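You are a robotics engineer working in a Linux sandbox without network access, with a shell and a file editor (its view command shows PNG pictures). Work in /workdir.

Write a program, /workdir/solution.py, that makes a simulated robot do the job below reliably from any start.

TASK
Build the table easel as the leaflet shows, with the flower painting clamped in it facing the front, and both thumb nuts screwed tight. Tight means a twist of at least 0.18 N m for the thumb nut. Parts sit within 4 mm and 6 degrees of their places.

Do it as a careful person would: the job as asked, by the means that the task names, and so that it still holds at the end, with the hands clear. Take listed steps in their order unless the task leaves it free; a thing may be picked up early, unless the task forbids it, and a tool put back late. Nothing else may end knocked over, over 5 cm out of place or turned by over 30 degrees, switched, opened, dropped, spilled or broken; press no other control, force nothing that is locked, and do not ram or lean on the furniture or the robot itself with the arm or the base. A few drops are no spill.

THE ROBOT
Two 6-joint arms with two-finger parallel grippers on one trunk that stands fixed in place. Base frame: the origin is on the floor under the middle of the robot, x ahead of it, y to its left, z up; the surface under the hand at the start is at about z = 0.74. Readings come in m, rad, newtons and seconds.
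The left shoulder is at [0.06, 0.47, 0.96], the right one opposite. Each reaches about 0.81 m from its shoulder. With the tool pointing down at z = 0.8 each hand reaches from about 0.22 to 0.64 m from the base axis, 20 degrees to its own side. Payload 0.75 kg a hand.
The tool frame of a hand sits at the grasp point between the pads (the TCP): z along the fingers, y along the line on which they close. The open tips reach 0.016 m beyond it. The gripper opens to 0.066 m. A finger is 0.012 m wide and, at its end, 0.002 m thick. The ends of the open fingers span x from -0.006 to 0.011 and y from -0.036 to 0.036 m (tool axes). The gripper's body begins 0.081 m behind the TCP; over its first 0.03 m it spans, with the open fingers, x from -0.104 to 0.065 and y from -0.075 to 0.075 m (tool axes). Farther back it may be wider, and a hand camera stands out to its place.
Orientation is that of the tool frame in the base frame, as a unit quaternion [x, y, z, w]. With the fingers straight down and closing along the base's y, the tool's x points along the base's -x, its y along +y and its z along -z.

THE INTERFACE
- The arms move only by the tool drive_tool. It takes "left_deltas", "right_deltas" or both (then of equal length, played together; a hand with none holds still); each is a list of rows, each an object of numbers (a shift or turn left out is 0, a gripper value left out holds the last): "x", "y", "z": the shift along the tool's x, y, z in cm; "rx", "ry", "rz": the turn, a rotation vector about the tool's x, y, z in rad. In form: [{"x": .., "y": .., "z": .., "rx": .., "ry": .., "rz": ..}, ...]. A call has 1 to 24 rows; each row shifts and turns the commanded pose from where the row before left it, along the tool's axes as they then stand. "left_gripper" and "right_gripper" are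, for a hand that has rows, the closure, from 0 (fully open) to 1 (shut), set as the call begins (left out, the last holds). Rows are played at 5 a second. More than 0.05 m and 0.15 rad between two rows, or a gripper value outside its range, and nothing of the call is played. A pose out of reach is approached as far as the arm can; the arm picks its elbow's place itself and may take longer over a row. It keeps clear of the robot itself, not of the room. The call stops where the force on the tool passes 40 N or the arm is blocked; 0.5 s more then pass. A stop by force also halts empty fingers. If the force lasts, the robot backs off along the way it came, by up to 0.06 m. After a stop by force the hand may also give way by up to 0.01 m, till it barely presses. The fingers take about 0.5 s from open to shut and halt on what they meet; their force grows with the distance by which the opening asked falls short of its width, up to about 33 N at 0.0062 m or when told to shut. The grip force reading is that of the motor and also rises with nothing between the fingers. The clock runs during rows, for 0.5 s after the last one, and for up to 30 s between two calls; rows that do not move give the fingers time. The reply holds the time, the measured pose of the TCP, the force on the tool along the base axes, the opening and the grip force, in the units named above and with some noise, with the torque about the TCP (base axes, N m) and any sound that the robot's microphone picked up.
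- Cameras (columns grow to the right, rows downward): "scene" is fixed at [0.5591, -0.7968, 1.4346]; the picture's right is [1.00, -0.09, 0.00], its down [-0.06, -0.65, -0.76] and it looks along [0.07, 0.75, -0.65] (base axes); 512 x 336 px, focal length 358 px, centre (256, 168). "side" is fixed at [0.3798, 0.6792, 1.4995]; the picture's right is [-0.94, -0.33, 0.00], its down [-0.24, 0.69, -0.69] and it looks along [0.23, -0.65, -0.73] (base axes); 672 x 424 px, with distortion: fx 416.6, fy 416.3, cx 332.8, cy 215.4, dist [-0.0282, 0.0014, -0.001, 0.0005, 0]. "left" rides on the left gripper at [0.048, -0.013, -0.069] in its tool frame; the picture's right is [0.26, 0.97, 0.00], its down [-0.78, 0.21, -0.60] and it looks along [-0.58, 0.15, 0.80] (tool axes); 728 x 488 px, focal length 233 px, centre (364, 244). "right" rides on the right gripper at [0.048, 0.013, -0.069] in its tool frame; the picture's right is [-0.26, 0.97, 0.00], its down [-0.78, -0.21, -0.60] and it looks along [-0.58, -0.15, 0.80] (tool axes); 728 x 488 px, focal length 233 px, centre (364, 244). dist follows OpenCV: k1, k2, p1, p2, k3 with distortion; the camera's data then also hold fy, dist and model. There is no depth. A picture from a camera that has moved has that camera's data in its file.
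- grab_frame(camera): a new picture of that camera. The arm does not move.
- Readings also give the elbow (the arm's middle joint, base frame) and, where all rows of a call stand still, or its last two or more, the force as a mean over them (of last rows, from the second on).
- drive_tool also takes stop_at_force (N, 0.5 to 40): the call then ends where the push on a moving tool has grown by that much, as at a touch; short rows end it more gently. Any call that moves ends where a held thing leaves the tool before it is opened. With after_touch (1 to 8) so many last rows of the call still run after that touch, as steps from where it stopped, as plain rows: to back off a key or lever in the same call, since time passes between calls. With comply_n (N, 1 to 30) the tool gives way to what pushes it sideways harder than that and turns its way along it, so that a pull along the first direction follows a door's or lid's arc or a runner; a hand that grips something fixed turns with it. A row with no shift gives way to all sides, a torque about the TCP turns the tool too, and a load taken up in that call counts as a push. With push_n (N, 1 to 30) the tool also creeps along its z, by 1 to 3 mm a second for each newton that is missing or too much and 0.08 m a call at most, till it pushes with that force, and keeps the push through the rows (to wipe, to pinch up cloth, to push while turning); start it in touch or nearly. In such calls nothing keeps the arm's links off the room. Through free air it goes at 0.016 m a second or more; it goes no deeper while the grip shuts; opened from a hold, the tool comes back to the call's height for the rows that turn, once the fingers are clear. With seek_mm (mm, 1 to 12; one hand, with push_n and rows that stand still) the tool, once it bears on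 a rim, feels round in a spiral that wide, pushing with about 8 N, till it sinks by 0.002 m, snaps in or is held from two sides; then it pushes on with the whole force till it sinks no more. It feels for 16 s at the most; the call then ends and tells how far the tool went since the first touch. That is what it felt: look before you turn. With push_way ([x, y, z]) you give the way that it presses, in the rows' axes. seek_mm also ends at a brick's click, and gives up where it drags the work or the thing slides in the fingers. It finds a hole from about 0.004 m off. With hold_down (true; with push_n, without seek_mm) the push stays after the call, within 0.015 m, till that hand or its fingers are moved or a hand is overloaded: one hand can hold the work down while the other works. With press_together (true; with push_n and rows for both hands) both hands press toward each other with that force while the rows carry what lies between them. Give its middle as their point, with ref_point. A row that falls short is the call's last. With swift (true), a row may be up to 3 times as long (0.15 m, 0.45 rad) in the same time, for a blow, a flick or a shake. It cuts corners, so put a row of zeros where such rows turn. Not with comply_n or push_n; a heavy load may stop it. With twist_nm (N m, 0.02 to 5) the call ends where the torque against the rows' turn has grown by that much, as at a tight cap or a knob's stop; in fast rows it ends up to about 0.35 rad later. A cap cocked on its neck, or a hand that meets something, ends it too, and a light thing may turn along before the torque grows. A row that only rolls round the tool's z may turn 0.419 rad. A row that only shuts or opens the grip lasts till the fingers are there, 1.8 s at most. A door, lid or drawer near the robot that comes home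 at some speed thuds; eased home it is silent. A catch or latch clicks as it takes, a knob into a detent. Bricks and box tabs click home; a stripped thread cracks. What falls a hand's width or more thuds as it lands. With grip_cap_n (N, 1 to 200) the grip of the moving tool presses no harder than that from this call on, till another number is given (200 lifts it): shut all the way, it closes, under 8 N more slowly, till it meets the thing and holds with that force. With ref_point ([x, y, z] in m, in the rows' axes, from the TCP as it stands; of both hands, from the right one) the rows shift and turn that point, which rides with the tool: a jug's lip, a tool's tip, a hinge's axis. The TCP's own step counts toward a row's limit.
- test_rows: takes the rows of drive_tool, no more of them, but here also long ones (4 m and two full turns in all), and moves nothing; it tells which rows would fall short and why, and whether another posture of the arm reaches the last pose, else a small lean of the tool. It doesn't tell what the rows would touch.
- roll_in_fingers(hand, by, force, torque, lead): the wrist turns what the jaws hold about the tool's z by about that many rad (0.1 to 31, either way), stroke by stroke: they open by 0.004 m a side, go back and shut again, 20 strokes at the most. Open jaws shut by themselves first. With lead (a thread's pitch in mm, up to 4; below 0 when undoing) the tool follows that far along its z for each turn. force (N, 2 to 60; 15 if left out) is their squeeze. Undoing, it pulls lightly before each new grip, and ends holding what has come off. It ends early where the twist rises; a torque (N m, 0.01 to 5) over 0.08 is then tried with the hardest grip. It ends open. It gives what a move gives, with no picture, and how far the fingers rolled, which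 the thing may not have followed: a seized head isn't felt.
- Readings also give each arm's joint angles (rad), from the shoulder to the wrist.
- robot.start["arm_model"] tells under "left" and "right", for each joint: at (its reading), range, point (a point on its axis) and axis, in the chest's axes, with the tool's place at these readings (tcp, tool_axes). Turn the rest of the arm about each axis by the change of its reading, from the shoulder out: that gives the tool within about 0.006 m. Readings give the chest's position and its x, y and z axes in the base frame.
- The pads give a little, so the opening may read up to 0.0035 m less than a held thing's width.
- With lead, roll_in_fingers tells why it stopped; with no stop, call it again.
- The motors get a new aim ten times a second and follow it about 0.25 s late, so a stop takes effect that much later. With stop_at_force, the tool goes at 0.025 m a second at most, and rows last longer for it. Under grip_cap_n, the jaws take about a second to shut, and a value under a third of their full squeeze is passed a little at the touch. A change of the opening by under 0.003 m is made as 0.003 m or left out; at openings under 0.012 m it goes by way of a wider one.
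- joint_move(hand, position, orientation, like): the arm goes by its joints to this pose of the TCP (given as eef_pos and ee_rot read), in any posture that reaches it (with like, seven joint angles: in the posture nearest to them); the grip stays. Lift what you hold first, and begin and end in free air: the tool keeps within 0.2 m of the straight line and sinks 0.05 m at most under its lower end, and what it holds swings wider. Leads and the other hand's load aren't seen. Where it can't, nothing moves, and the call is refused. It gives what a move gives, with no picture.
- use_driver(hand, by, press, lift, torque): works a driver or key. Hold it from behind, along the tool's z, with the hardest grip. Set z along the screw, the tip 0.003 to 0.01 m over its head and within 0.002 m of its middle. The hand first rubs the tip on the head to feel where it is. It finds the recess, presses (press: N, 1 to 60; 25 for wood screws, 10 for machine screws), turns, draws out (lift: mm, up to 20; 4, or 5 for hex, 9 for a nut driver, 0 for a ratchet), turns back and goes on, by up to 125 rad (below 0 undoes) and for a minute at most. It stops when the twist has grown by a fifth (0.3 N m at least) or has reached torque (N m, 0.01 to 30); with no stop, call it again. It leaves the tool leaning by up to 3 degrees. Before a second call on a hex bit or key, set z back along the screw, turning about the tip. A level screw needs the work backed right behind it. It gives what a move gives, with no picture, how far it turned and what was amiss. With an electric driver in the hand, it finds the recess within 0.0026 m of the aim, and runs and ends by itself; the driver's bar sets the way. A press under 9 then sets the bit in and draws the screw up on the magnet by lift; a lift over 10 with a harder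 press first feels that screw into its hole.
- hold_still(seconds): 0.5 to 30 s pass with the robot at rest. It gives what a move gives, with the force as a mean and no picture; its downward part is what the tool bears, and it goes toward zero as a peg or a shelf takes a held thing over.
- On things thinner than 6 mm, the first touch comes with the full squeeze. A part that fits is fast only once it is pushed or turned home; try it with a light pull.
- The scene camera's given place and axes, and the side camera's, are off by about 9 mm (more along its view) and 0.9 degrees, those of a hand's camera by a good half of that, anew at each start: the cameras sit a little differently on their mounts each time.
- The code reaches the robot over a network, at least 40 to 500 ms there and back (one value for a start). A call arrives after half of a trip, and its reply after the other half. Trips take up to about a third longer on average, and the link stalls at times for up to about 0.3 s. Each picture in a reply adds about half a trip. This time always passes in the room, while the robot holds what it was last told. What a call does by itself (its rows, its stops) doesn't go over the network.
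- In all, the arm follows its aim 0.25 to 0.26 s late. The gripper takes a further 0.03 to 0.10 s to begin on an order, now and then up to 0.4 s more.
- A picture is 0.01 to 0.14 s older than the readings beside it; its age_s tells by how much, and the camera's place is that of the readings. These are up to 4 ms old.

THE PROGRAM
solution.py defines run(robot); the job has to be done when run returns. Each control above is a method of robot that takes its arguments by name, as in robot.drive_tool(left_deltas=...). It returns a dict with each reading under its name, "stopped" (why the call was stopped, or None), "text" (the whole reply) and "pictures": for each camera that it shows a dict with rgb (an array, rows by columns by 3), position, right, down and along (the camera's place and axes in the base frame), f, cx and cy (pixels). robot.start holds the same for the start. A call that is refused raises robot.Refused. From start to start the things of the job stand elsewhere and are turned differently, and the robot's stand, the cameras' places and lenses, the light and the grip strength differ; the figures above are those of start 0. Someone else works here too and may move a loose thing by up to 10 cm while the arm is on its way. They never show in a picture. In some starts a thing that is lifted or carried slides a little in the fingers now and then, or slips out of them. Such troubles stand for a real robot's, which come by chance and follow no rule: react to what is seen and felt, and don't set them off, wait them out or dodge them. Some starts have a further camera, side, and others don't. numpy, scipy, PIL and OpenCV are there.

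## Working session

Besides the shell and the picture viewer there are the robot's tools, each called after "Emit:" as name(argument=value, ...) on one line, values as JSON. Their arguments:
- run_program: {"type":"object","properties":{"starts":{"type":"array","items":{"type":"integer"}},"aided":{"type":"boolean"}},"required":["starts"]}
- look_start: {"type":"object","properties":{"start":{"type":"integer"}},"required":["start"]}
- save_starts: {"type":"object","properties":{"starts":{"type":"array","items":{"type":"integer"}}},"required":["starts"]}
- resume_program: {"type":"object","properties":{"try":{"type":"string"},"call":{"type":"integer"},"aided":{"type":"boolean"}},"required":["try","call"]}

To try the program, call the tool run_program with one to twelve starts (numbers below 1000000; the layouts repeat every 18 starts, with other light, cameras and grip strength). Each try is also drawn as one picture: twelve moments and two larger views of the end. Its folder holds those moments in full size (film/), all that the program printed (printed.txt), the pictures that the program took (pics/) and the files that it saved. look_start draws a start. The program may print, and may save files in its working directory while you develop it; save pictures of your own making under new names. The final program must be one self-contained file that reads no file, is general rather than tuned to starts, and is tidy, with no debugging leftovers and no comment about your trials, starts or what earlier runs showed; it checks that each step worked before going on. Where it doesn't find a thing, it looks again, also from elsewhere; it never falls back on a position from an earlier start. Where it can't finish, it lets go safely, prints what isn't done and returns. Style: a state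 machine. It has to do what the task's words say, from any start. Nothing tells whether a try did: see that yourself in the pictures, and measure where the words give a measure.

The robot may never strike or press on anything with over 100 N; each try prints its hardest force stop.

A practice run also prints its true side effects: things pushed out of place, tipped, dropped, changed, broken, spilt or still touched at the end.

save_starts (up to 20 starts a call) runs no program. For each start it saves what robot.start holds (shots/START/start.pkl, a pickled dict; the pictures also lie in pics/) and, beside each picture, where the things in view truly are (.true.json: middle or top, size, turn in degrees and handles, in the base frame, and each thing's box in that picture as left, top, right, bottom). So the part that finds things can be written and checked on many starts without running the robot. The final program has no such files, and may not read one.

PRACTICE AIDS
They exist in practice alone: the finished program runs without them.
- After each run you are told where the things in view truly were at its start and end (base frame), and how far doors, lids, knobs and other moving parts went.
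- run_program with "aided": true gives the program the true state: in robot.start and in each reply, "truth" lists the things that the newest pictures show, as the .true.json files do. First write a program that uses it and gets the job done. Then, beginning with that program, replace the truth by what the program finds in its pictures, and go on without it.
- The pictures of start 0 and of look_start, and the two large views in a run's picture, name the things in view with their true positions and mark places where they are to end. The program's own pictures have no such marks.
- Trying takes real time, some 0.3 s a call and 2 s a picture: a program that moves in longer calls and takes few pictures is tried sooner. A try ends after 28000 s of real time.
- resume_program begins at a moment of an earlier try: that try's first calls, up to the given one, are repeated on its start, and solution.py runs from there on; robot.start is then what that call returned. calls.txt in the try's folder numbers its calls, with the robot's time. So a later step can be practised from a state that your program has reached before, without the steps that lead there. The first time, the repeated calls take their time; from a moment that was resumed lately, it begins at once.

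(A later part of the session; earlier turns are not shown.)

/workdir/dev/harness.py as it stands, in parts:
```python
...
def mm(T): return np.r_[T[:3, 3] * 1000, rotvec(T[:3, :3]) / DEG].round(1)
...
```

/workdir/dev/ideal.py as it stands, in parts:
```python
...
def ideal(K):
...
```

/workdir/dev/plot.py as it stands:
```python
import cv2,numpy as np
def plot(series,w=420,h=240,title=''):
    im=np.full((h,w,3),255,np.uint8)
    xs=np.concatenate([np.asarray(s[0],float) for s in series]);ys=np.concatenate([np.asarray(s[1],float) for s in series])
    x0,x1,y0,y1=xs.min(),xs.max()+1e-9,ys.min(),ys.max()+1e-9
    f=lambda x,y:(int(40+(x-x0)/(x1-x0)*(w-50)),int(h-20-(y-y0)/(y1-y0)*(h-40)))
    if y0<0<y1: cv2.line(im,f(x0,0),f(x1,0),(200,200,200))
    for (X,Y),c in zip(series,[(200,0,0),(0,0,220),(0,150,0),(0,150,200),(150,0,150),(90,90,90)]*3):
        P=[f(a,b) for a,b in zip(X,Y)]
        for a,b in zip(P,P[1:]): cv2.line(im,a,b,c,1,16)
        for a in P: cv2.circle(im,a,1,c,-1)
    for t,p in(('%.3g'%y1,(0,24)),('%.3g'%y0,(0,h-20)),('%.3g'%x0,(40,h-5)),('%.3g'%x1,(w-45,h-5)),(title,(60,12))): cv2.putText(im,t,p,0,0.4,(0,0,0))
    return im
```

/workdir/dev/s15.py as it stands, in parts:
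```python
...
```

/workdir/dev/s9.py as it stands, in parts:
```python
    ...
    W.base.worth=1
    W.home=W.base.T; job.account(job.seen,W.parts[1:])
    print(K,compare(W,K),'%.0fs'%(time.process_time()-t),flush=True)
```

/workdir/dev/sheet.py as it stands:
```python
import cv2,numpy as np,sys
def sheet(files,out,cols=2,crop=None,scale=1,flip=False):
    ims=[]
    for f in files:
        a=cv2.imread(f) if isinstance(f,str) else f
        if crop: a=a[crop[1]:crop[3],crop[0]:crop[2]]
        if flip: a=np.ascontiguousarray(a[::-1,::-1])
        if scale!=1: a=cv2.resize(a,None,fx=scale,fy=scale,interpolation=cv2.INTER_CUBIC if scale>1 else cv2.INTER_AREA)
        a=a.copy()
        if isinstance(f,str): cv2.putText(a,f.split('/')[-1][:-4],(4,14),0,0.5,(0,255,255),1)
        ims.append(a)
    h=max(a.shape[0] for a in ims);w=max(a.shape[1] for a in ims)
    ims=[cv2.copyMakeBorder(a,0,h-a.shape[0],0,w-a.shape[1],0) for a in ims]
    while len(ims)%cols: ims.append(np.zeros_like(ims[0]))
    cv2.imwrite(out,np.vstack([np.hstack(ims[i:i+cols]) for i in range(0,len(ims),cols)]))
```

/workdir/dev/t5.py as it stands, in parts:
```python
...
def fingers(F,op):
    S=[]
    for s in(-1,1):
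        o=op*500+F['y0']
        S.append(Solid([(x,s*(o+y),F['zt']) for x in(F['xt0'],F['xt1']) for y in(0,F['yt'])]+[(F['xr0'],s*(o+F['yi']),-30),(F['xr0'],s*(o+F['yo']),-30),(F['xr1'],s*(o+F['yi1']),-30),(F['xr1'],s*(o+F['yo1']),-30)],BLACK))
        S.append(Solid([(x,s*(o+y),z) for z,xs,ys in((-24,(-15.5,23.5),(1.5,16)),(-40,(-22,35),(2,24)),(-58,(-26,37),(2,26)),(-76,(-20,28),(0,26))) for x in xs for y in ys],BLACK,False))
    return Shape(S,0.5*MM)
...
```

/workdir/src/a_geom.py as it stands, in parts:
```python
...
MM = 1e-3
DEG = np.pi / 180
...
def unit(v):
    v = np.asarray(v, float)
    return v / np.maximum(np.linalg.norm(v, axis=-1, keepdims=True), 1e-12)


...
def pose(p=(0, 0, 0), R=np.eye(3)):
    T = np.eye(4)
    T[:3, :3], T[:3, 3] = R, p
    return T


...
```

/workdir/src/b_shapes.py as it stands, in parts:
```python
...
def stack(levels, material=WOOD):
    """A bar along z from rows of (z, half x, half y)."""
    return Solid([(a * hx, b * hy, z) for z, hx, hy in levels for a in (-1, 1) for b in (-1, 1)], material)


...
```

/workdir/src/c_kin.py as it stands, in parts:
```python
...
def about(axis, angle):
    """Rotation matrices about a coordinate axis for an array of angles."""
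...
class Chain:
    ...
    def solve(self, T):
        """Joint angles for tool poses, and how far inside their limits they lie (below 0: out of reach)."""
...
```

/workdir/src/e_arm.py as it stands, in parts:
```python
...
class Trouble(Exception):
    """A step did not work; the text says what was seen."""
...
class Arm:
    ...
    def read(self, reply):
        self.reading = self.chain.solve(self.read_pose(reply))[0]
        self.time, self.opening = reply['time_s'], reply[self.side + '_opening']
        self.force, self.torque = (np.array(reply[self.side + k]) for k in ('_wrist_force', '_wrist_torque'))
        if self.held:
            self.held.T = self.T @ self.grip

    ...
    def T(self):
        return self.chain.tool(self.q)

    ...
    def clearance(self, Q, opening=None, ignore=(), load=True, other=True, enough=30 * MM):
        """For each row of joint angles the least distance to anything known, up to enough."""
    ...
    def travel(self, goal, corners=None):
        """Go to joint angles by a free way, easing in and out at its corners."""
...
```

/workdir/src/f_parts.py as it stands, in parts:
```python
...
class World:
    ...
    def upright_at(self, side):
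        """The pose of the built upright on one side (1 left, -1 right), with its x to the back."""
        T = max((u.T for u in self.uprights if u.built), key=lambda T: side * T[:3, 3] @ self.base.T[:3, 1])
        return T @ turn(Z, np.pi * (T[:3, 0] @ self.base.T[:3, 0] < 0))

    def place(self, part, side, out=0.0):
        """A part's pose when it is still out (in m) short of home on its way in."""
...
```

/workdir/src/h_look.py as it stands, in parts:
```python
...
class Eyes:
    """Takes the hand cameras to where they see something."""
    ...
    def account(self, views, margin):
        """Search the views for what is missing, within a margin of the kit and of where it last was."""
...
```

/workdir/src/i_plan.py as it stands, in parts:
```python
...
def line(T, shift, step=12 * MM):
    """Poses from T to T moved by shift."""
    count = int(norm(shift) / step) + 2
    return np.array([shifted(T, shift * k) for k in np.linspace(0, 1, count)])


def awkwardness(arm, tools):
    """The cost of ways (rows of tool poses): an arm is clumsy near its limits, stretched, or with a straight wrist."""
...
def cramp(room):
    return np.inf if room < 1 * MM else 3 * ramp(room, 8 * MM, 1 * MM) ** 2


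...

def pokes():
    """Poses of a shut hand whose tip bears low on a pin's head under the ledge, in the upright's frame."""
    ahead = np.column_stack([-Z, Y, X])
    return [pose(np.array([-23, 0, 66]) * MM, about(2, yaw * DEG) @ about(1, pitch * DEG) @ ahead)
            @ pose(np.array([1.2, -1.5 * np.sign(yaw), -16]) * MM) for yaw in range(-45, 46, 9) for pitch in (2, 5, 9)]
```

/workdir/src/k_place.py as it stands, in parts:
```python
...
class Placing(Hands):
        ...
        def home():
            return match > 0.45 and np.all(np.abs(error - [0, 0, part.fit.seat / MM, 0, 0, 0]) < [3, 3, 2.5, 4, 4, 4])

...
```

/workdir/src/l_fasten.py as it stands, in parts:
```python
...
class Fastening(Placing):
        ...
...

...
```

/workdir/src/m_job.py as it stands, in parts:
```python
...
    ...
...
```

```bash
        tools = np.array([frame @ pose(-Z * MM) @ turn(Z, -angle) @ self.stroke[0] for angle in angles])
        arm.asked = 0
        stopped = not arm.follow(arm.chain.solve(tools)[0], False, ease=False, wait=3, twist_nm=TWIST)
        turned, span, torque = -gap(arm.T, before)[3:] @ frame[:3, 2], arm.opening, arm.torque[2]
        twisted = stopped and 'torque' in arm.halt
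        arm.asked = 42 * MM
        back = [frame @ turn(Z, -angle) @ self.stroke[0] for angle in np.linspace(turned, 0, int(turned / NOTCH) + 2)]
        arm.follow(arm.chain.solve(np.array(back[1:]))[0], wait=3)
        nut.out = max(nut.out - PITCH * turned / (2 * np.pi), 0)
        self.strokes, self.stops = self.strokes + 1, (self.stops + 1) * twisted
        log('turn', self.strokes, turned / DEG, span / MM, torque, nut.out / MM, twisted, round(arm.time))  # dev
        if abs(span - 27 * MM) > 4 * MM or stopped and not twisted:
            raise Trouble(f'a stroke on the thumb nut failed: {arm.halt or "the fingers missed it"}')
        if twisted or self.strokes % 3 == 1:
            self.see_nut()
        if self.stops > 1 and nut.out < 2 * MM:
            self.tight.append(nut)
            self.troubles, nut.out = 0, 0.0
        elif self.stops > 3 or self.strokes * angles[-1] > 20 * np.pi:
            raise Trouble(f'the thumb nut does not come down; it is {nut.out / MM:.1f} mm high')
        elif not self.pins_due(1.3):
            return 'turn_nut'
        self.let_go(arm, nut)
        self.park(arm.other)
        self.park(arm)
        return 'choose'

    def pins_due(self, patience=1.0):
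        return [pin for pin, time in self.pressed.items() if self.left.time - time > PIN_REST * patience]

    def press_pin(self):
        """Press a pin home with the tips of the shut fingers."""
        pin, world = self.part, self.world
        frame, options = world.upright_at(pin.side), []
        for arm in self.arms:
            for poke in pokes():
                tools = line(frame @ poke, -frame[:3, 0] * 0.03, 8 * MM)
                cost = awkwardness(arm, tools) + 0.5 * abs(poke[1, 2]) + 0.5 * self.troubles * self.dice.random()
                if cost < np.inf:
                    room = arm.clearance(arm.chain.solve(tools)[0], 0, [pin], False, False, 9 * MM).min()
                    options.append((cost + cramp(room), arm, poke))
        cost, self.arm, poke = min(options, key=lambda o: o[0], default=(np.inf, self.arm, None))
        log('poke', pin.side, self.arm.side, cost, poke is not None and poke[:3, 2])  # dev
        if cost == np.inf:
            raise Trouble('no finger can reach the stop pin')
        arm = self.arm

        def tool(out):
            return world.upright_at(pin.side) @ pose(-X * out) @ poke

        self.park(arm.other)
        arm.set_jaws(0)
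        arm.travel(arm.chain.solve(tool(30 * MM))[0])
        for out in (30 * MM, 14 * MM):
            arm.settle(tool(out), (2, 2))
            view = arm.view()
            self.locate(pin, [view])
            snap('poke', [view], world, 3, at=pin.middle(), half=110)  # dev
        for out in (11, 8, 6, 4, 2, 0, -2, -3):
            arm.follow([arm.chain.solve(tool(out * MM))[0]], out > 5, ease=False)
            left = -(inv(tool(0)) @ arm.T)[:3, 3] @ poke[0, :3]
            log('  poke', out, poke[:3, :3] @ (inv(tool(0)) @ arm.T)[:3, 3] / MM)  # dev
            if left < -1 * MM:
                break
        arm.slide(tool(25 * MM), 6 * MM)
        world.rebuild()
        match, error = self.locate(pin, [arm.view()])
        if left > 2 * MM or match > 0.45 and error[2] > 2.5:
            raise Trouble('the stop pin does not go home')
        self.pressed[pin] = arm.time
        if not self.pins_due(0.5):
            self.park(arm)
        return 'choose'
EOF
cat > src/m_job.py <<'EOF'


# ---------------------------------------------------------------- states: the job as a whole

class Job(Fastening):
    """The state machine. A state that meets trouble is followed by recover, and too much of it by give_up."""

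    def __init__(self, robot):
        super().__init__(robot)
        world = self.world
        self.steps = [(world.uprights, 1), (world.uprights, -1), (world.pins, 1), (world.pins, -1), ([world.ledge], 0),
                      ([world.painting], 0), ([world.clamp], 0), ([world.rail], 0), (world.nuts, 1), (world.nuts, -1)]
        self.state, self.failed, self.arm, self.part, self.side = 'survey', None, self.left, None, 0
        self.troubles, self.setbacks, self.lost, self.draws, self.rounds = 0, 0, 0, 0, 0
        self.views, self.tight, self.pressed = [], [], {}
        self.engaged = self.second = self.stopover = False

    def step(self):
        try:
            self.state = getattr(self, self.state)()
        except Exception as trouble:
            print(f'{self.state}: {trouble}')
            log('TROUBLE', trouble if isinstance(trouble, Trouble) else traceback.format_exc())  # dev
            self.failed, self.troubles, self.setbacks = self.state, self.troubles + 1, self.setbacks + 1
            self.state = 'recover' if self.troubles < 9 and self.setbacks < 30 else 'give_up'

    def survey(self):
        world, views = self.world, self.calibrate()
        for arm in self.arms:
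            side = np.sign(arm.chain.shoulder[1])
            spot = square(world.base.T[:3, 3] + [-0.04, 0.28 * side, 0], 0.13)
            for toward in ([-0.35, 0.45 * side, 1], [-0.35, -0.35 * side, 1], [-0.7, 0, 1]):
                views.append(self.look(arm, spot, 0.3, toward, 0.2, floor=TABLE_Z + 0.17))
            self.park(arm)
        world.home, self.views = world.base.T, [view for view in views if view]
        self.account(self.views, 0.04)
        log('found', ' '.join('%s%d' % (p.name[:2], 100 * p.worth if p.T is not None else 0) for p in world.parts))  # dev
        return 'choose'

    def seek(self):
        """Look for what is missing where the cameras have looked least, farther and farther off."""
        world, self.lost = self.world, self.lost + 1
        part = next(p for p in world.parts if p.T is None)
        if self.lost > 20:
            print(f'The {part.name} is nowhere to be found.')
            return 'give_up'
        margin = 0.04 if self.lost < 4 and part.last is None else 0.14
        if part.last is not None and self.lost < 5:
            area = around(part.last, 0.02 + 0.03 * self.lost)
        else:
            area = around(world.worktop(), margin if world.boards[0].T is not None else 0.3)
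        spot = blind_spot(self.views, area & (AREA[..., 0] < 0.7))
        arm, tall = self.nearest(spot), world.painting.T is None
        self.park(arm.other)
        views = self.look_down(arm, spot, 0.07, 0.27 if tall else 0.2, 2, 0.16 if tall else 0.1)
        for other in world.known():
            loose = other not in world.easel() + world.boards and not other.lodged
            if loose and self.failed and sum(shown(view, other, world) > 0.8 for view in views) > 1:
                if judge(other, views, world, (3, 3, 2, 2, 2, 2)) < 0.35:
                    other.lose()
        self.views = views + self.views[:24]
        self.account(self.views, margin)
        log('seek', part.name, spot / MM, ' '.join('%s%d' % (p.name[:2], 100 * p.worth if p.T is not None else 0) for p in world.parts if not p.built))  # dev
        snap('seek', views, world)  # dev
        return 'choose'

    def stand(self):
        """Where the base is to stand: nearer and turned toward the right arm, as far as the other things allow."""
        world, centre = self.world, pose((BASE.low + BASE.high) / 2)
        home, options = world.home @ centre, []
        wanted = 38 * MM * unit([-1, np.clip((0.02 - home[1, 3]) * 12, -0.7, 0.7), 0])
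        for x, y, angle in np.mgrid[-40:1:5, -36:37:4, 22:-1:-2].reshape(3, -1).T:
            if np.hypot(x, y) <= 40:
                shift = np.array([x, y, 0]) * MM
                options.append((norm((shift - wanted) * [1, 0.5, 0]) / (8 * MM) + (22 - angle) / 4,
                                nudged(home, np.r_[shift, 0, 0, angle * DEG]) @ inv(centre)))
        room = min(6 * MM, world.room(world.base, world.base.T))
        for _, goal in sorted(options, key=lambda o: o[0]):
            if all(world.room(world.base, nudged(world.base.T, gap(goal, world.base.T) * k)) >= room for k in (1, 0.6, 0.3)):
                return goal
        return world.home

    def base_astray(self, limits=(45 * MM, 27 * DEG)):
        centre = pose((BASE.low + BASE.high) / 2)
        d = gap(self.world.base.T @ centre, self.world.home @ centre)
        return norm(d[:2]) > limits[0] or abs(d[5]) > limits[1]

    def draw_base(self):
        """Slide the base a little way over the table, so that both arms reach all of the easel."""
        world, base, options = self.world, self.world.base, []
        goal = self.stand()
        path = np.array([nudged(base.T, gap(goal, base.T) * k) for k in np.linspace(0, 1, 5)])
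        for arm in self.arms:
            holds = grasps(base)
            tools, costs = ways_to(arm, base, path, [g.T for g in holds])
            options += [(costs[k, 0] + abs(g.T[2, 2] + 0.7) + 0.3 * self.troubles * self.dice.random(), arm, g, tools[k],
                         costs[k]) for k, g in enumerate(holds)]
        for _, arm, self.grasp, tools, costs in sorted(options, key=lambda o: o[0]):
            if roomiest(arm, base, self.grasp, tools, costs, True)[0] < 5:
                break
        else:
            raise Trouble('no hand can take hold of the base')
        log('drag', arm.side, mm(self.grasp.T), mm(inv(world.home) @ goal))  # dev
        self.arm, self.part = arm, base
        self.park(arm.other)
        self.reach(arm, base, self.grasp, (3, 1))
        self.shut(arm, base, self.grasp)
        lead = np.zeros(6)
        for stage in range(7):
            d = gap(goal, base.T) * [1, 1, 0, 0, 0, 1]
            if norm(d[:2]) < 3 * MM and abs(d[5]) < 1.5 * DEG:
                break
            lead[:2] += 0.5 * d[:2] * (stage > 0) * min(1, 8 * MM / norm(d[:2]))
            arm.slide(nudged(base.T, 0.75 * d + lead) @ inv(arm.grip), 4 * MM, False, base.T[:3, 3])
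            log('dragged', mm(inv(world.home) @ base.T))  # dev
        arm.follow([arm.q], False)
        world.rebuild()
        self.let_go(arm, base, 20 * MM)
        self.find_easel(arm)
        d = gap(goal, base.T)
        self.draws += 1 if self.draws or norm(d[:2]) < 8 * MM and abs(d[5]) < 4 * DEG else 0.5
        self.park(arm)
        return 'choose'

    def choose(self):
        """Decide what comes next."""
        world = self.world
        if any(p.T is None for p in world.parts):
            return 'seek'
        if self.draws < 1 or self.draws < 5 and self.base_astray():
            return 'draw_base'
        if world.ledge.built and not self.pressed:
            self.pressed = {pin: self.left.time for pin in world.pins}
        loose = [nut for nut in world.nuts if nut.built and nut not in self.tight]
        due = self.pins_due(0.5) if self.part in self.pressed or self.pins_due() else []
        if due or loose:
            self.part = (due + loose)[0]
            return 'press_pin' if due else 'grip_nut'
        if not self.steps:
            return 'inspect'
        parts, self.side = self.steps[0]
        parts = [p for p in parts if p.lodged] or [p for p in parts if not p.built]
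        cost, best, self.part = min(((*self.direct_plan(p), p) for p in parts), key=lambda p: p[0])
        self.arm = best[0] if best else self.nearest(self.part.middle())
        if not self.part.sure:
            return 'spot'
        other = self.stopover_plan(self.part) if cost > 6 and not self.part.lodged else (np.inf, None)
        self.stopover = other[0] + 3 < cost
        if min(cost, other[0]) == np.inf:
            self.part.sure = False
            raise Trouble(f'no arm can bring the {self.part.name} to its place')
        self.arm, self.grasp, pick, _ = other[1] if self.stopover else best
        self.part.T = self.part.T @ self.part.alike[pick]
        log('plan', self.part.name, self.arm.side, cost, other[0], self.grasp.lean, apply(self.grasp.T, PADS) / MM, (self.part.T @ self.grasp.T)[:3, :3].T.ravel())  # dev
        return 'take'

    def inspect(self):
        """A last look at the whole easel, with the pins freshly pressed."""
        if self.pins_due(0.3):
            self.part = self.pins_due(0.3)[0]
            return 'press_pin'
        views = self.face(self.world.painting)
        for part in self.world.easel()[1:]:
            match, error = self.locate(part, views)
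            if match > 0.45 and np.any(np.abs(error) > [4, 4, 4, 6, 6, 6]):
                print(f'The {part.name} is not quite in its place.')
        snap('inspect', views, self.world)  # dev
        for arm in self.arms[::-1]:
            self.park(arm)
        if self.base_astray() and self.draws < 5:
            return 'draw_base'
        print('The easel is built and both thumb nuts are tight.')
        return None

    def recover(self):
        """Get the hand free, and learn what the trouble has changed."""
        world, arm, part, held = self.world, self.arm, self.part, self.arm.held
        for each in self.arms:
            each.claim = []
        if world.home is None:
            return 'survey'
        if held and held is not world.base and arm.opening >= 0.6 * arm.span:
            if self.engaged and self.failed == 'recover':
                return 'release'
            if self.engaged:
                arm.slide(self.tool_for(part.fit.way + HOVER), 5 * MM, False)
                self.engaged = False
                self.note_easel(arm.other)
            return 'carry' if self.failed in ('align', 'enter', 'insert') and self.troubles % 2 else 'set_down'
        self.views, self.lost = [], 0
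        if held or arm.clearance(arm.q, other=False)[0] < 15 * MM:
            self.let_go(arm, part, 12 * MM if held or arm.opening > 5 * MM or not part.built else 0)
        if self.engaged:
            return 'check'
        if held and held is not world.base:
            held.lose()
        if self.failed not in ('spot', 'take', 'seek', 'choose'):
            self.park(arm.other)
            self.note_easel(arm)
        return 'choose'

    def give_up(self):
        """Put down what is held, clear the hands and say what is left."""
        def unload():
            if self.arm.held and self.arm.held is not self.world.base and not self.engaged:
                self.set_down()

        for action in (unload, lambda: self.let_go(self.arm, self.part), lambda: self.park(self.arm),
                       lambda: self.park(self.arm.other)):
            try:
                action()
            except Exception as trouble:
                print(f'give_up: {trouble}')
        left = [f'place the {parts[0].name}' for parts, _ in self.steps] + ['tighten a thumb nut'] * (2 - len(self.tight))
        print('Not done:', ', '.join(left or ['the last check']))
        return None


def run(robot):
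    job = Job(robot)
    while job.state:
        job.step()
EOF
cat > dev/main.py <<'EOF'
def run(robot):
    robot, job = resumed(robot)
    stop = open('/workdir/dev/stop.txt').read().split()
    if job is None: job = Job(robot)
    else: refresh(job)
    first = True; before = job.setbacks; t0 = time.process_time()
    while job.state:
        name = '%s%d' % (job.state, 10 - len(job.steps))
        if name in stop and not first: break
        if job.setbacks - before > int(stop[0]): break
        if job.state != 'turn_nut': log('==', name, 't=%d' % job.left.time)
        job.step()
        first = False
        if job.state in ('choose', 'recover', 'enter', 'release', 'carry', 'set_down', 'inspect') or job.state == 'turn_nut' and job.strokes % 8 == 0:
            keep = job.views; job.views = job.views[:0 if all(p.T is not None for p in job.world.parts) else 30]
            for v in job.views: v.__dict__.pop('image', None)
            checkpoint(job, '%s%d' % (job.state, 10 - len(job.steps))); job.views = keep
    log('END', job.state, 'setbacks', job.setbacks, 't=%d' % job.left.time, 'cpu %d' % (time.process_time() - t0))
EOF
cat > dev/s15.py <<'EOF'
"""Whole-job planning on ideal worlds."""
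exec(open('/workdir/dev/off.py').read()); exec(open('/workdir/dev/ideal.py').read().replace('Eyes(','Job('))
log=lambda *a:0
for K in map(int,sys.argv[1:]):
    J=ideal(K); W=J.world; W.home=W.base.T; t=time.process_time()
    g=J.stand(); c=pose((BASE.low+BASE.high)/2); row=[K,mm(inv(W.home@c)@g@c)[[0,1,5]].round()]; W.base.T=g
    for parts,J.side in J.steps:
        cost,best,part=min(((*J.direct_plan(p),p) for p in parts if not p.built),key=lambda p:p[0])
        s='%s:%s%.1f'%(part.name[-3:],best[0].side[0] if best else '-',cost)+('L' if best and best[1].lean else '')
        if cost>6: s+='/%.1f'%J.stopover_plan(part)[0]
        row.append(s); part.built,part.side=True,J.side; part.out=part.fit.seat; part.T=W.place(part,J.side,part.out)
    for nut in W.nuts:
        st,arm=J.best_stroke(nut); row.append('%s%d'%(arm.side[0],len(st)))
    for pin in W.pins:
        f=W.upright_at(pin.side); o=[(np.inf,'-')]
        for arm in J.arms:
            for poke in pokes():
                tools=line(f@poke,-f[:3,0]*0.03,8*MM); cost=awkwardness(arm,tools)+0.5*abs(poke[1,2])
                if cost<np.inf: o.append((cost+cramp(arm.clearance(arm.chain.solve(tools)[0],0,[pin],False,False,9*MM).min()),arm.side[0]))
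        row.append('p%.1f%s'%min(o))
    print(*row,'%ds'%(time.process_time()-t),flush=True)
EOF
(python dev/s15.py 0 1 2 3 4 5 6 7 8 > /tmp/a.txt 2>&1 &) ; python dev/s15.py 9 10 11 12 13 14 15 16 17 > /tmp/b.txt 2>&1; sleep 20; cat /tmp/a.txt /tmp/b.txt
```

```text
0 [-35.  12.  22.] ght:r0.2 ght:r0.4 pin:r1.2 pin:r1.1 dge:l1.5 ing:l15.1L/inf amp:l1.5 ail:l3.2 nut:r1.5 nut:r1.3 r11 l15 p2.8r p2.8r 8s
1 [-35.  12.  22.] ght:r0.2 ght:r0.5 pin:r1.2 pin:r1.0 dge:l1.5 ing:l10.1L/inf amp:l1.5 ail:l2.6 nut:r1.5 nut:r1.3 r11 l15 p2.8r p2.8r 8s
2 [-35.  -0.  22.] ght:r0.6 ght:r0.3 pin:r1.8 pin:r1.5 dge:l1.6 ing:l10.6L/inf amp:l1.6 ail:l5.0 nut:r2.7 nut:r1.3 l17 r9 p5.3r p2.8l 9s
3 [-35.  12.  22.] ght:r0.2 ght:r0.3 pin:r1.6 pin:r2.0 dge:l1.5 ing:l10.4L/inf amp:l1.5 ail:l2.7 nut:r1.5 nut:r1.3 r11 l15 p2.8r p2.8r 9s
4 [-35.  -0.  22.] ght:r0.2 ght:r0.2 pin:r1.5 pin:r2.0 dge:l1.6 ing:l1.3 amp:l1.4 ail:l2.1 nut:r0.8 nut:r1.2 r13 l17 p2.8r p2.9r 10s
5 [-30. -20.  22.] ght:r1.2 ght:r0.2 pin:r1.7 pin:r1.0 dge:l1.6 ing:l0.6 amp:l1.7 ail:l1.1 nut:r2.4 nut:r1.3 r11 l17 p3.0l p2.6r 9s
6 [-35. -12.  22.] ght:r0.3 ght:r0.3 pin:r1.5 pin:r2.8 dge:l1.6 ing:l8.5L/inf amp:l1.8 ail:l3.5 nut:r2.1 nut:r1.2 r9 l17 p2.7r p2.8l 9s
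7 [-35.   4.  22.] ght:r0.2 ght:r0.2 pin:r1.7 pin:r3.0 dge:l1.7 ing:l0.0 amp:l1.3 ail:l1.9 nut:r1.3 nut:r1.2 r15 l17 pinf- pinf- 11s
8 [-35. -12.  22.] ght:r0.2 ght:r0.2 pin:r1.7 pin:r1.5 dge:l2.8 ing:l0.2 amp:l1.3 ail:l1.9 nut:r1.2 nut:r1.1 r17 l17 pinf- pinf- 10s
9 [-35. -12.  22.] ght:r0.3 ght:r0.5 pin:r1.8 pin:r1.9 dge:l1.6 ing:l8.0L/inf amp:l1.8 ail:l2.7 nut:r2.1 nut:r1.4 r9 l17 p2.8l p2.6r 5s
10 [-35.  12.  22.] ght:r0.2 ght:r0.2 pin:r1.7 pin:r1.3 dge:l3.0 ing:l0.7 amp:l1.4 ail:l2.0 nut:r1.2 nut:r1.1 l17 r17 pinf- pinf- 10s
11 [-30.  -0.  16.] ght:r0.2 ght:r0.2 pin:r1.2 pin:r1.4 dge:l1.6 ing:l3.9 amp:l2.1 ail:l3.2 nut:r0.9 nut:r1.1 r17 l15 p2.8r p2.8r 11s
12 [-30. -20.  22.] ght:r1.2 ght:r0.2 pin:l1.7 pin:r1.2 dge:l1.5 ing:l1.4 amp:l0.9 ail:l1.4 nut:r2.4 nut:r1.3 r11 l17 p3.0l p2.7r 8s
13 [-35.   4.  22.] ght:r0.9 ght:r0.4 pin:r1.8 pin:-inf/7.5 dge:l1.6 ing:l10.4L/inf amp:l1.6 ail:l2.6 nut:r4.1 nut:r1.6 r9 l17 p2.8l p2.9r 11s
14 [-35.  12.  22.] ght:r0.4 ght:r0.5 pin:r2.3 pin:-inf/7.5 dge:l12.8L/1.4 ing:l12.2L/inf amp:l1.5 ail:l3.0 nut:r1.5 nut:r1.3 r11 l15 p2.8r p2.8r 13s
15 [-30.  16.  22.] ght:r0.2 ght:r0.2 pin:r1.2 pin:r1.1 dge:-inf/1.5 ing:l5.1 amp:l1.9 ail:l3.1 nut:r1.2 nut:r1.1 l15 r17 p2.9r p3.0r 13s
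16 [-30.  20.  22.] ght:r0.2 ght:r0.4 pin:r1.0 pin:-inf/inf dge:l1.5 ing:l9.9L/inf amp:l2.4 ail:l3.5 nut:r1.3 nut:r1.2 r13 l13 p2.8r p2.6r 9s
17 [-35.  -8.  22.] ght:r0.2 ght:r0.2 pin:r1.2 pin:r2.7 dge:l1.6 ing:l2.2 amp:l1.5 ail:l2.1 nut:r1.4 nut:r1.2 r13 l17 p2.8r p2.8r 8s
```

```bash
cd /workdir && python - <<'EOF'
p='src/m_job.py'; s=open(p).read()
s=s.replace('''        wanted = 38 * MM * unit([-1, np.clip((0.02 - home[1, 3]) * 12, -0.7, 0.7), 0])
''','''        wanted = np.clip(([0.52, 0.02, 0] - home[:3, 3]) * [1, 0.4, 0], [-0.038, -0.022, 0], [0, 0.022, 0])
''')
open(p,'w').write(s)
EOF
cat > /tmp/t.py <<'EOF'
exec(open('/workdir/dev/off.py').read()); exec(open('/workdir/dev/ideal.py').read().replace('Eyes(','Job('))
for K in (0,7,10,4):
    J=ideal(K); W=J.world; W.home=W.base.T; W.base.T=J.stand()
    for parts,side in J.steps:
        part=[p for p in parts if not p.built][0]; part.built,part.side=True,side; part.T=W.place(part,side)
    for pin in W.pins:
        f=W.upright_at(pin.side)
        for arm in J.arms:
            o=[]
            for yaw in range(-72,73,9):
              for pitch in (2,5,9,14):
                poke=pose(np.array([-23, 0, 66]) * MM, about(2, yaw * DEG) @ about(1, pitch * DEG) @ np.column_stack([-Z, Y, X]))@ pose(np.array([1.2, -1.5 * np.sign(yaw), -16]) * MM)
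                tools=line(f@poke,-f[:3,0]*0.03,8*MM); cost=awkwardness(arm,tools)
                if cost<3:
                    Q=arm.chain.solve(tools)[0]; r=arm.clearance(Q,0,[pin],False,False,9*MM).min()
                    if r>0.5*MM: o.append('%d/%d:%.1f,%.1f'%(yaw,pitch,cost,r/MM)+('' if arm.clearance(Q,0,[pin,W.ledge],False,False,9*MM).min()<r+1e-5 else 'L')+('' if arm.clearance(Q,0,[pin,W.base],False,False,9*MM).min()<r+1e-5 else 'B'))
            print(K,pin.side,arm.side,' '.join(o[::max(1,len(o)//7)]))
EOF
python /tmp/t.py
```

```text
0 1 left -27/2:0.0,1.3L -27/5:0.0,0.5L -18/2:0.0,1.3L -18/5:0.0,0.5L -9/2:2.0,1.3L -9/5:0.6,0.5L
0 1 right 0/2:0.7,1.5L 0/5:0.1,1.3L 0/9:0.0,1.1L 0/14:0.0,0.6L 9/2:0.0,1.3L 9/5:0.0,0.5L
0 -1 left 
0 -1 right -27/2:1.7,1.3L -27/5:0.5,0.5L -18/2:0.0,1.3L -18/5:0.0,0.5L -9/2:0.0,1.3L -9/5:0.0,0.5L 0/2:0.6,1.5L 0/5:0.2,1.3L 0/9:0.0,1.1L 0/14:0.0,0.6L
7 1 left 
7 1 right 18/2:0.0,1.3L 18/5:0.0,0.5L
7 -1 left -27/2:0.7,1.3L -27/5:0.0,0.5L
7 -1 right -27/2:2.6,1.3L -27/5:0.9,0.5L -18/2:0.0,1.3L -18/5:0.0,0.5L -9/2:0.0,1.3L -9/5:0.0,0.5L 0/14:0.0,0.6L
10 1 left 
10 1 right 18/5:2.2,0.5L
10 -1 left 
10 -1 right -27/2:0.0,1.3L -27/5:0.0,0.5L -18/2:0.0,1.3L -18/5:0.0,0.5L -9/2:0.0,1.3L -9/5:0.0,0.5L 0/2:1.7,1.5L 0/5:0.8,1.3L 0/9:0.1,1.1L 0/14:0.0,0.6L
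4 1 left 0/14:0.0,0.6L
4 1 right 0/14:0.0,0.6L 9/2:0.3,1.3L 9/5:0.0,0.5L 18/2:0.1,1.3L 18/5:0.0,0.5L
4 -1 left -27/5:1.4,0.5L
4 -1 right -27/5:2.4,0.5L -18/2:0.1,1.3L -18/5:0.0,0.5L -9/2:0.0,1.3L -9/5:0.0,0.5L 0/14:0.0,0.6L
```

```bash
cd /workdir && cat > /tmp/t.py <<'EOF'
exec(open('/workdir/dev/off.py').read()); exec(open('/workdir/dev/ideal.py').read().replace('Eyes(','Job('))
for K in (10,7):
    J=ideal(K); W=J.world; W.home=W.base.T; W.base.T=J.stand(); print(mm(W.base.T))
    for parts,side in J.steps:
        part=[p for p in parts if not p.built][0]; part.built,part.side=True,side; part.T=W.place(part,side)
    pin=W.pins[0]; f=W.upright_at(1)
    for arm,yaws in ((J.right,(9,18,27,36,45)),(J.left,(-27,-36,-45,-54))):
        for yaw in yaws:
            o=[]
            for pitch in (2,5,9):
                poke=pose(np.array([-23, 0, 66]) * MM, about(2, yaw * DEG) @ about(1, pitch * DEG) @ np.column_stack([-Z, Y, X]))@ pose(np.array([1.2, -1.5 * np.sign(yaw), -16]) * MM)
                tools=line(f@poke,-f[:3,0]*0.02,8*MM); Q,m=arm.chain.solve(tools)
                o.append('%s c%.1f r%.1f/%.1f'%((Q[-1]/DEG).round().astype(int),awkwardness(arm,tools),arm.clearance(Q,0,[pin],False,False,9*MM).min()/MM,arm.clearance(Q,0,[pin,W.ledge],False,False,9*MM).min()/MM))
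            print(K,arm.side,yaw,*o)
print(arm.chain.low/DEG,arm.chain.high/DEG)
EOF
python /tmp/t.py | sed 's/  */ /g'
```

```text
[498.6 8.9 739.5 0. 0. 22. ]
10 right 9 [ 65 58 89 -141 61 160] c0.0 r-1.3/-1.3 [ 65 56 90 -139 58 158] c0.0 r-1.1/-1.1 [ 64 54 91 -137 53 156] c0.0 r-0.1/4.2
10 right 18 [ 61 56 94 -156 60 168] cinf r1.3/8.1 [ 61 54 94 -155 56 167] c2.0 r0.5/9.0 [ 61 52 95 -153 51 166] c0.7 r-0.5/9.0
10 right 27 [ 56 55 96 -171 59 176] cinf r1.3/8.1 [ 56 54 96 -171 55 176] cinf r0.5/9.0 [ 56 51 97 -171 50 175] cinf r-0.5/9.0
10 right 36 [ 52 55 96 173 59 -177] cinf r-0.5/3.7 [ 52 53 97 172 55 -176] cinf r-0.8/5.8 [ 52 51 97 172 50 -176] cinf r-1.2/8.2
10 right 45 [ 47 56 94 157 60 -169] cinf r-8.2/-8.2 [ 47 54 94 156 56 -168] cinf r-6.3/-6.3 [ 48 52 95 155 50 -166] c1.3 r-4.6/-0.2
10 left -27 [ -68 56 94 113 75 -152] c0.0 r-25.7/-25.7 [ -68 54 95 111 72 -151] c0.0 r-25.0/-25.0 [ -68 52 96 109 68 -149] c0.0 r-23.3/-23.3
10 left -36 [ -66 53 101 125 73 -160] c0.0 r-19.8/-19.8 [ -65 52 102 124 69 -158] c0.0 r-19.2/-19.2 [ -65 49 103 122 65 -156] c0.0 r-17.5/-17.5
10 left -45 [ -62 52 107 139 72 -166] c1.6 r-12.2/-12.2 [ -62 50 108 138 68 -165] c0.8 r-8.3/-8.3 [ -62 47 109 136 63 -163] c0.1 r-6.7/-6.7
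10 left -54 [ -58 51 111 153 72 -172] cinf r-4.9/3.7 [ -58 49 112 152 68 -171] cinf r-5.2/3.8 [ -57 46 113 151 62 -170] cinf r-5.8/4.4
[498.6 50.9 739.5 0. 0. 22. ]
7 right 9 [ 67 62 78 -136 56 153] c0.0 r-2.3/-2.3 [ 67 60 78 -133 53 151] c0.0 r-2.0/-2.0 [ 67 58 79 -130 49 148] c0.0 r-0.1/0.7
7 right 18 [ 63 60 83 -151 54 163] c0.0 r1.3/8.1 [ 63 58 84 -150 51 162] c0.0 r0.5/9.0 [ 63 56 84 -147 46 160] c0.0 r-0.5/9.0
7 right 27 [ 59 59 86 -167 53 173] cinf r1.3/7.9 [ 59 57 87 -167 49 172] cinf r0.5/9.0 [ 59 55 87 -165 44 171] cinf r-0.5/9.0
7 right 36 [ 55 59 86 176 53 -178] cinf r-0.5/3.7 [ 55 57 87 176 49 -178] cinf r-0.8/5.8 [ 55 55 88 176 44 -177] cinf r-1.2/8.2
7 right 45 [ 51 59 85 160 54 -168] cinf r-8.2/-8.2 [ 51 58 85 159 50 -167] c2.3 r-6.3/-6.3 [ 51 56 86 157 45 -166] c0.8 r-4.6/-0.2
7 left -27 [ -66 53 104 116 77 -159] c0.0 r-25.7/-25.7 [ -66 51 105 115 74 -158] c0.0 r-25.0/-25.0 [ -65 48 106 113 69 -156] c0.0 r-23.3/-23.3
7 left -36 [ -63 51 110 129 76 -166] c0.9 r-19.8/-19.8 [ -63 49 111 128 72 -164] c0.3 r-19.2/-19.2 [ -63 46 112 127 67 -163] c0.0 r-17.5/-17.5
7 left -45 [ -59 50 116 143 76 -171] cinf r-10.6/-10.6 [ -59 47 116 142 72 -170] cinf r-8.3/-8.3 [ -59 45 117 141 67 -169] cinf r-6.7/-6.7
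7 left -54 [ -54 49 119 158 77 -175] cinf r-4.9/5.6 [ -54 47 120 157 73 -175] cinf r-5.2/5.3 [ -54 44 121 157 67 -174] cinf r-5.8/4.4
[-170. -102.5 28.6 -166. 12. -168. ] [170. 68.5 176. 166. 120. 168. ]
```

```bash
cd /workdir && python - <<'EOF'
p='src/i_plan.py'; s=open(p).read()
a=s.index('def pokes(')
s=s[:a]+'''def pokes():
    """Poses of a shut hand whose tip bears low on a pin's head under the ledge, in the upright's frame."""
    tip, out = np.array([(x, y, 16) for x in (-1.2, 8.5) for y in (-1.8, 1.8)]) * MM, []
    for yaw, pitch, roll in np.mgrid[-36:37:9, 2:15:4, -90:91:30].reshape(3, -1).T * DEG:
        R = about(2, yaw) @ about(1, pitch) @ about(0, roll) @ np.column_stack([-Z, Y, X])
        ends = tip @ R.T
        out.append(pose(np.array([-23, 0, 66]) * MM - [ends[:, 0].max(), ends[:, 1].mean(), ends[:, 2].max()], R))
    return np.array(out)
'''
open(p,'w').write(s)
p='src/l_fasten.py'; s=open(p).read()
a=s.index('    def press_pin('); b=s.index('        def tool(out):')
s=s[:a]+'''    def best_poke(self, pin):
        frame, poses, options = self.world.upright_at(pin.side), pokes(), []
        tools = np.stack([frame @ pose(-X * out * MM) @ poses for out in (0, 8, 16, 26)], axis=1)
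        for arm in self.arms:
            costs = awkwardness(arm, tools) + np.abs(poses[:, 1, 2]) + self.troubles * self.dice.random(len(poses))
            for k in np.flatnonzero(costs < np.inf):
                room = arm.clearance(arm.chain.solve(tools[k])[0], 0, [pin], False, False, 9 * MM).min()
                options.append((costs[k] + 2 * cramp(room + 1 * MM), arm, poses[k]))
        return min(options, key=lambda o: o[0], default=(np.inf, None, None))

    def press_pin(self):
        """Press a pin home with the tips of the shut fingers."""
        pin, world = self.part, self.world
        cost, arm, poke = self.best_poke(pin)
        log('poke', pin.side, arm and arm.side, cost, poke is not None and poke[:3, :3].T.ravel())  # dev
        if cost == np.inf:
            raise Trouble('no finger can reach the stop pin')
        self.arm = arm

'''+s[b:]
s=s.replace("arm.travel(arm.chain.solve(tool(30 * MM))[0])\n        for out in (30 * MM, 14 * MM):","arm.travel(arm.chain.solve(tool(26 * MM))[0])\n        for out in (26 * MM, 14 * MM):")
open(p,'w').write(s)
p='dev/s15.py'; s=open(p).read()
a=s.index("        f=W.upright_at"); b=s.index("    print(*row")
s=s[:a]+"        c,arm,poke=J.best_poke(pin); row.append('p%.1f%s'%(c,arm and arm.side[0])+(str(int(np.degrees(np.arccos(-poke[2,0])))) if arm else ''))\n"+s[b:]
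open(p,'w').write(s)
EOF
(python dev/s15.py 0 2 4 5 7 8 > /tmp/a.txt 2>&1 &) ; python dev/s15.py 10 11 12 15 16 17 > /tmp/b.txt 2>&1; sleep 5; cat /tmp/a.txt /tmp/b.txt
```

```text
0 [-35.  12.  22.] ght:r0.2 ght:r0.4 pin:r1.2 pin:r1.1 dge:l1.5 ing:l15.1L/inf amp:l1.5 ail:l3.2 nut:r1.5 nut:r1.3 r11 l15 p3.2r60 p3.2l60 9s
2 [-40.  -0.  22.] ght:r0.5 ght:r0.4 pin:r1.6 pin:r1.2 dge:l1.6 ing:l10.5L/inf amp:l1.6 ail:l4.8 nut:r2.4 nut:r1.3 l17 r9 p4.0l60 p3.2l60 8s
4 [-25.  -0.  22.] ght:r0.2 ght:r0.2 pin:r1.7 pin:r2.0 dge:l1.6 ing:l1.4 amp:l1.5 ail:l2.1 nut:r0.9 nut:r1.3 r13 l17 p3.2r60 p3.2r60 9s
5 [-25. -20.  22.] ght:r1.3 ght:r0.2 pin:r1.8 pin:r1.0 dge:l1.6 ing:l0.7 amp:l1.7 ail:l1.1 nut:r2.6 nut:r1.4 l11 l17 p3.5r60 p3.4l60 8s
7 [-0.  4. 22.] ght:r0.2 ght:r0.2 pin:r1.5 pin:r2.0 dge:l1.6 ing:l0.5 amp:l1.4 ail:l2.0 nut:r1.4 nut:r1.2 r13 l17 p3.4l60 p3.2r60 9s
8 [ -0. -12.  22.] ght:r0.2 ght:r0.2 pin:r1.5 pin:r1.2 dge:l2.4 ing:l0.9 amp:l1.4 ail:l2.1 nut:r1.3 nut:r1.2 r15 l17 p3.2r60 p3.2r60 9s
10 [-0. 12. 22.] ght:r0.2 ght:r0.2 pin:r1.5 pin:r1.0 dge:l2.9 ing:l1.3 amp:l1.5 ail:l2.1 nut:r1.2 nut:r1.1 r15 l17 p3.2r60 p3.2r60 10s
11 [-20.  -0.  16.] ght:r0.2 ght:r0.2 pin:r1.0 pin:r1.4 dge:l1.6 ing:l3.9 amp:l2.2 ail:l3.2 nut:r0.9 nut:r1.1 r17 l15 p3.2r60 p3.2r60 11s
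12 [-25. -20.  22.] ght:r1.3 ght:r0.2 pin:l1.7 pin:r1.2 dge:l1.5 ing:l1.5 amp:l0.9 ail:l1.4 nut:r2.6 nut:r1.4 l11 l17 p3.5r60 p3.4l60 7s
15 [-25.  16.  22.] ght:r0.2 ght:r0.2 pin:r1.0 pin:r1.1 dge:-inf/1.5 ing:l5.1 amp:l2.0 ail:l3.1 nut:r1.2 nut:r1.1 l15 r17 p3.2r60 p3.4r60 12s
16 [-35.  16.  22.] ght:r0.2 ght:r0.4 pin:r1.0 pin:-inf/inf dge:l1.5 ing:l9.9L/inf amp:l2.4 ail:l3.5 nut:r1.3 nut:r1.2 r15 l13 p3.2r60 p3.3r30 9s
17 [-25.  -8.  22.] ght:r0.2 ght:r0.2 pin:r1.3 pin:r2.7 dge:l1.6 ing:l2.4 amp:l1.5 ail:l2.1 nut:r1.5 nut:r1.2 r13 l17 p3.3r30 p3.2r60 8s
```

```bash
cd /workdir && echo "3" > dev/stop.txt && dev/build.sh dev/main.py
sed -i 's/job.account(job.seen,W.parts\[1:\])/job.account(job.seen,0.04)/' dev/s9.py
```

```text
2390 solution.py
```

Emit:
run_program(starts=[2,4,7], aided=true)

```text
start 2: the program ran to its end; ended at 392 s after 159 calls; force stops 0; side effects: easel post1 is still touched; picture: runs/038_start2/film.png
truly, at the start (base frame, m): easel upright middle [0.551, -0.224, 0.763], turned 176.0 degrees; stop pin middle [0.433, -0.296, 0.757], turned -103.0 degrees; easel upright middle [0.615, -0.228, 0.763], turned 176.0 degrees; stop pin middle [0.44, -0.35, 0.765], turned 61.0 degrees; easel ledge middle [0.487, 0.348, 0.761], turned -94.0 degrees; flower painting middle [0.682, 0.336, 0.808], turned -94.0 degrees; canvas clamp middle [0.568, 0.343, 0.757], turned -94.0 degrees; head rail middle [0.634, 0.339, 0.755], turned -94.0 degrees; thumb nut middle [0.463, -0.251, 0.756], turned -36.0 degrees; thumb nut middle [0.475, -0.312, 0.756], turned 86.0 degrees; rail board middle [0.578, 0.342, 0.754], turned -94.0 degrees; upright board middle [0.543, -0.223, 0.754], turned -94.0 degrees; easel base middle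 [0.594, 0.045, 0.765], turned -90.0 degrees
truly, at the end (base frame, m): easel upright middle [0.532, 0.101, 0.882], turned 114.0 degrees; stop pin middle [0.433, -0.296, 0.757], turned -103.0 degrees; easel upright middle [0.615, -0.228, 0.763], turned 176.0 degrees; stop pin middle [0.44, -0.35, 0.765], turned 61.0 degrees; easel ledge middle [0.487, 0.348, 0.761], turned -94.0 degrees; flower painting middle [0.682, 0.336, 0.808], turned -94.0 degrees; canvas clamp middle [0.568, 0.343, 0.757], turned -94.0 degrees; head rail middle [0.634, 0.339, 0.755], turned -94.0 degrees; thumb nut middle [0.463, -0.251, 0.756], turned -36.0 degrees; thumb nut middle [0.475, -0.312, 0.756], turned 86.0 degrees; easel base middle [0.551, 0.044, 0.769], turned -65.0 degrees; rail board middle [0.578, 0.342, 0.754], turned -94.0 degrees; violet print cap middle [0.759, 0.185, 0.746], turned -90.0 degrees; cork ring middle [0.744, 0.275, 0.744], turned 90.0 degrees; cork ring middle [0.759, 0.355, 0.744], turned 90.0 degrees; white bottle cap middle [0.759, -0.019, 0.746], turned 77.0 degrees
insert: the upright sticks 27 mm short of its place
recover: the base is not to be seen
set_down: there is no place to put the upright down
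set_down: there is no place to put the upright down

start 4: the program ran to its end; ended at 361 s after 140 calls; force stops 0; side effects: easel post1 is still touched; picture: runs/038_start4/film.png
truly, at the start (base frame, m): easel upright middle [0.507, -0.223, 0.763], turned -177.0 degrees; stop pin middle [0.397, -0.106, 0.765], turned 139.0 degrees; easel upright middle [0.571, -0.22, 0.763], turned -177.0 degrees; stop pin middle [0.466, -0.168, 0.765], turned 30.0 degrees; easel ledge middle [0.412, 0.295, 0.761], turned -93.0 degrees; flower painting middle [0.608, 0.284, 0.808], turned -93.0 degrees; canvas clamp middle [0.493, 0.291, 0.757], turned -93.0 degrees; head rail middle [0.559, 0.287, 0.755], turned -93.0 degrees; thumb nut middle [0.419, -0.237, 0.756], turned -135.0 degrees; thumb nut middle [0.409, -0.378, 0.754], turned 119.0 degrees; upright board middle [0.499, -0.223, 0.754], turned -87.0 degrees; easel base middle [0.544, 0.045, 0.765], turned -90.0 degrees; rail board middle [0.503, 0.29, 0.754], turned -93.0 degrees
truly, at the end (base frame, m): easel upright middle [0.495, 0.107, 0.879], turned 110.0 degrees; stop pin middle [0.397, -0.106, 0.765], turned 139.0 degrees; easel upright middle [0.571, -0.22, 0.763], turned -177.0 degrees; stop pin middle [0.466, -0.168, 0.765], turned 30.0 degrees; easel ledge middle [0.412, 0.295, 0.761], turned -93.0 degrees; flower painting middle [0.608, 0.284, 0.808], turned -93.0 degrees; canvas clamp middle [0.493, 0.291, 0.757], turned -93.0 degrees; head rail middle [0.559, 0.287, 0.755], turned -93.0 degrees; thumb nut middle [0.419, -0.237, 0.756], turned -135.0 degrees; thumb nut middle [0.409, -0.378, 0.754], turned 119.0 degrees; rail board middle [0.503, 0.29, 0.754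], turned -93.0 degrees; easel base middle [0.51, 0.048, 0.767], turned -69.0 degrees; violet print cap middle [0.709, 0.185, 0.746], turned -90.0 degrees; cork ring middle [0.694, 0.275, 0.744], turned 90.0 degrees; cork ring middle [0.709, 0.355, 0.744], turned 90.0 degrees; white bottle cap middle [0.709, -0.019, 0.746], turned 77.0 degrees
insert: the upright sticks 27 mm short of its place
recover: the base is not to be seen
set_down: there is no place to put the upright down
set_down: there is no place to put the upright down

start 7: the program ran to its end; ended at 547 s after 196 calls; force stops 0; side effects: easel post2 is still touched; picture: runs/038_start7/film.png
truly, at the start (base frame, m): easel upright middle [0.437, -0.217, 0.763], turned -179.0 degrees; stop pin middle [0.34, -0.133, 0.767], turned 177.0 degrees; easel upright middle [0.501, -0.216, 0.763], turned -179.0 degrees; stop pin middle [0.556, -0.184, 0.757], turned 32.0 degrees; easel ledge middle [0.349, 0.332, 0.761], turned -91.0 degrees; flower painting middle [0.545, 0.328, 0.808], turned -91.0 degrees; canvas clamp middle [0.43, 0.331, 0.757], turned -91.0 degrees; head rail middle [0.496, 0.329, 0.755], turned -91.0 degrees; thumb nut middle [0.382, -0.23, 0.756], turned 49.0 degrees; thumb nut middle [0.381, -0.357, 0.756], turned -18.0 degrees; upright board middle [0.429, -0.217, 0.754], turned -89.0 degrees; easel base middle [0.494, 0.045, 0.765], turned -90.0 degrees; rail board middle [0.44, 0.33, 0.754], turned -91.0 degrees; violet bottle cap middle [0.631, -0.084, 0.746], turned -21.0 degrees; white bottle cap middle [0.659, -0.019, 0.746], turned 77.0 degrees
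truly, at the end (base frame, m): easel upright middle [0.437, -0.217, 0.763], turned -179.0 degrees; stop pin middle [0.34, -0.133, 0.767], turned 177.0 degrees; easel upright middle [0.472, 0.116, 0.892], turned 108.0 degrees; stop pin middle [0.556, -0.184, 0.757], turned 32.0 degrees; easel ledge middle [0.349, 0.332, 0.761], turned -91.0 degrees; flower painting middle [0.545, 0.328, 0.808], turned -91.0 degrees; canvas clamp middle [0.43, 0.331, 0.757], turned -91.0 degrees; head rail middle [0.496, 0.329, 0.755], turned -91.0 degrees; thumb nut middle [0.382, -0.23, 0.756], turned 49.0 degrees; thumb nut middle [0.381, -0.357, 0.756], turned -18.0 degrees; easel base middle [0.488, 0.057, 0.765], turned -71.0 degrees; rail board middle [0.44, 0.33, 0.754], turned -91.0 degrees; violet print cap middle [0.659, 0.185, 0.746], turned -90.0 degrees; cork ring middle [0.644, 0.275, 0.744], turned 90.0 degrees; cork ring middle [0.659, 0.355, 0.744], turned 90.0 degrees; blue print cap middle [0.729, 0.275, 0.746], turned -5.0 degrees
insert: the upright sticks 27 mm short of its place
recover: the base is not to be seen
set_down: there is no place to put the upright down
set_down: there is no place to put the upright down
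```

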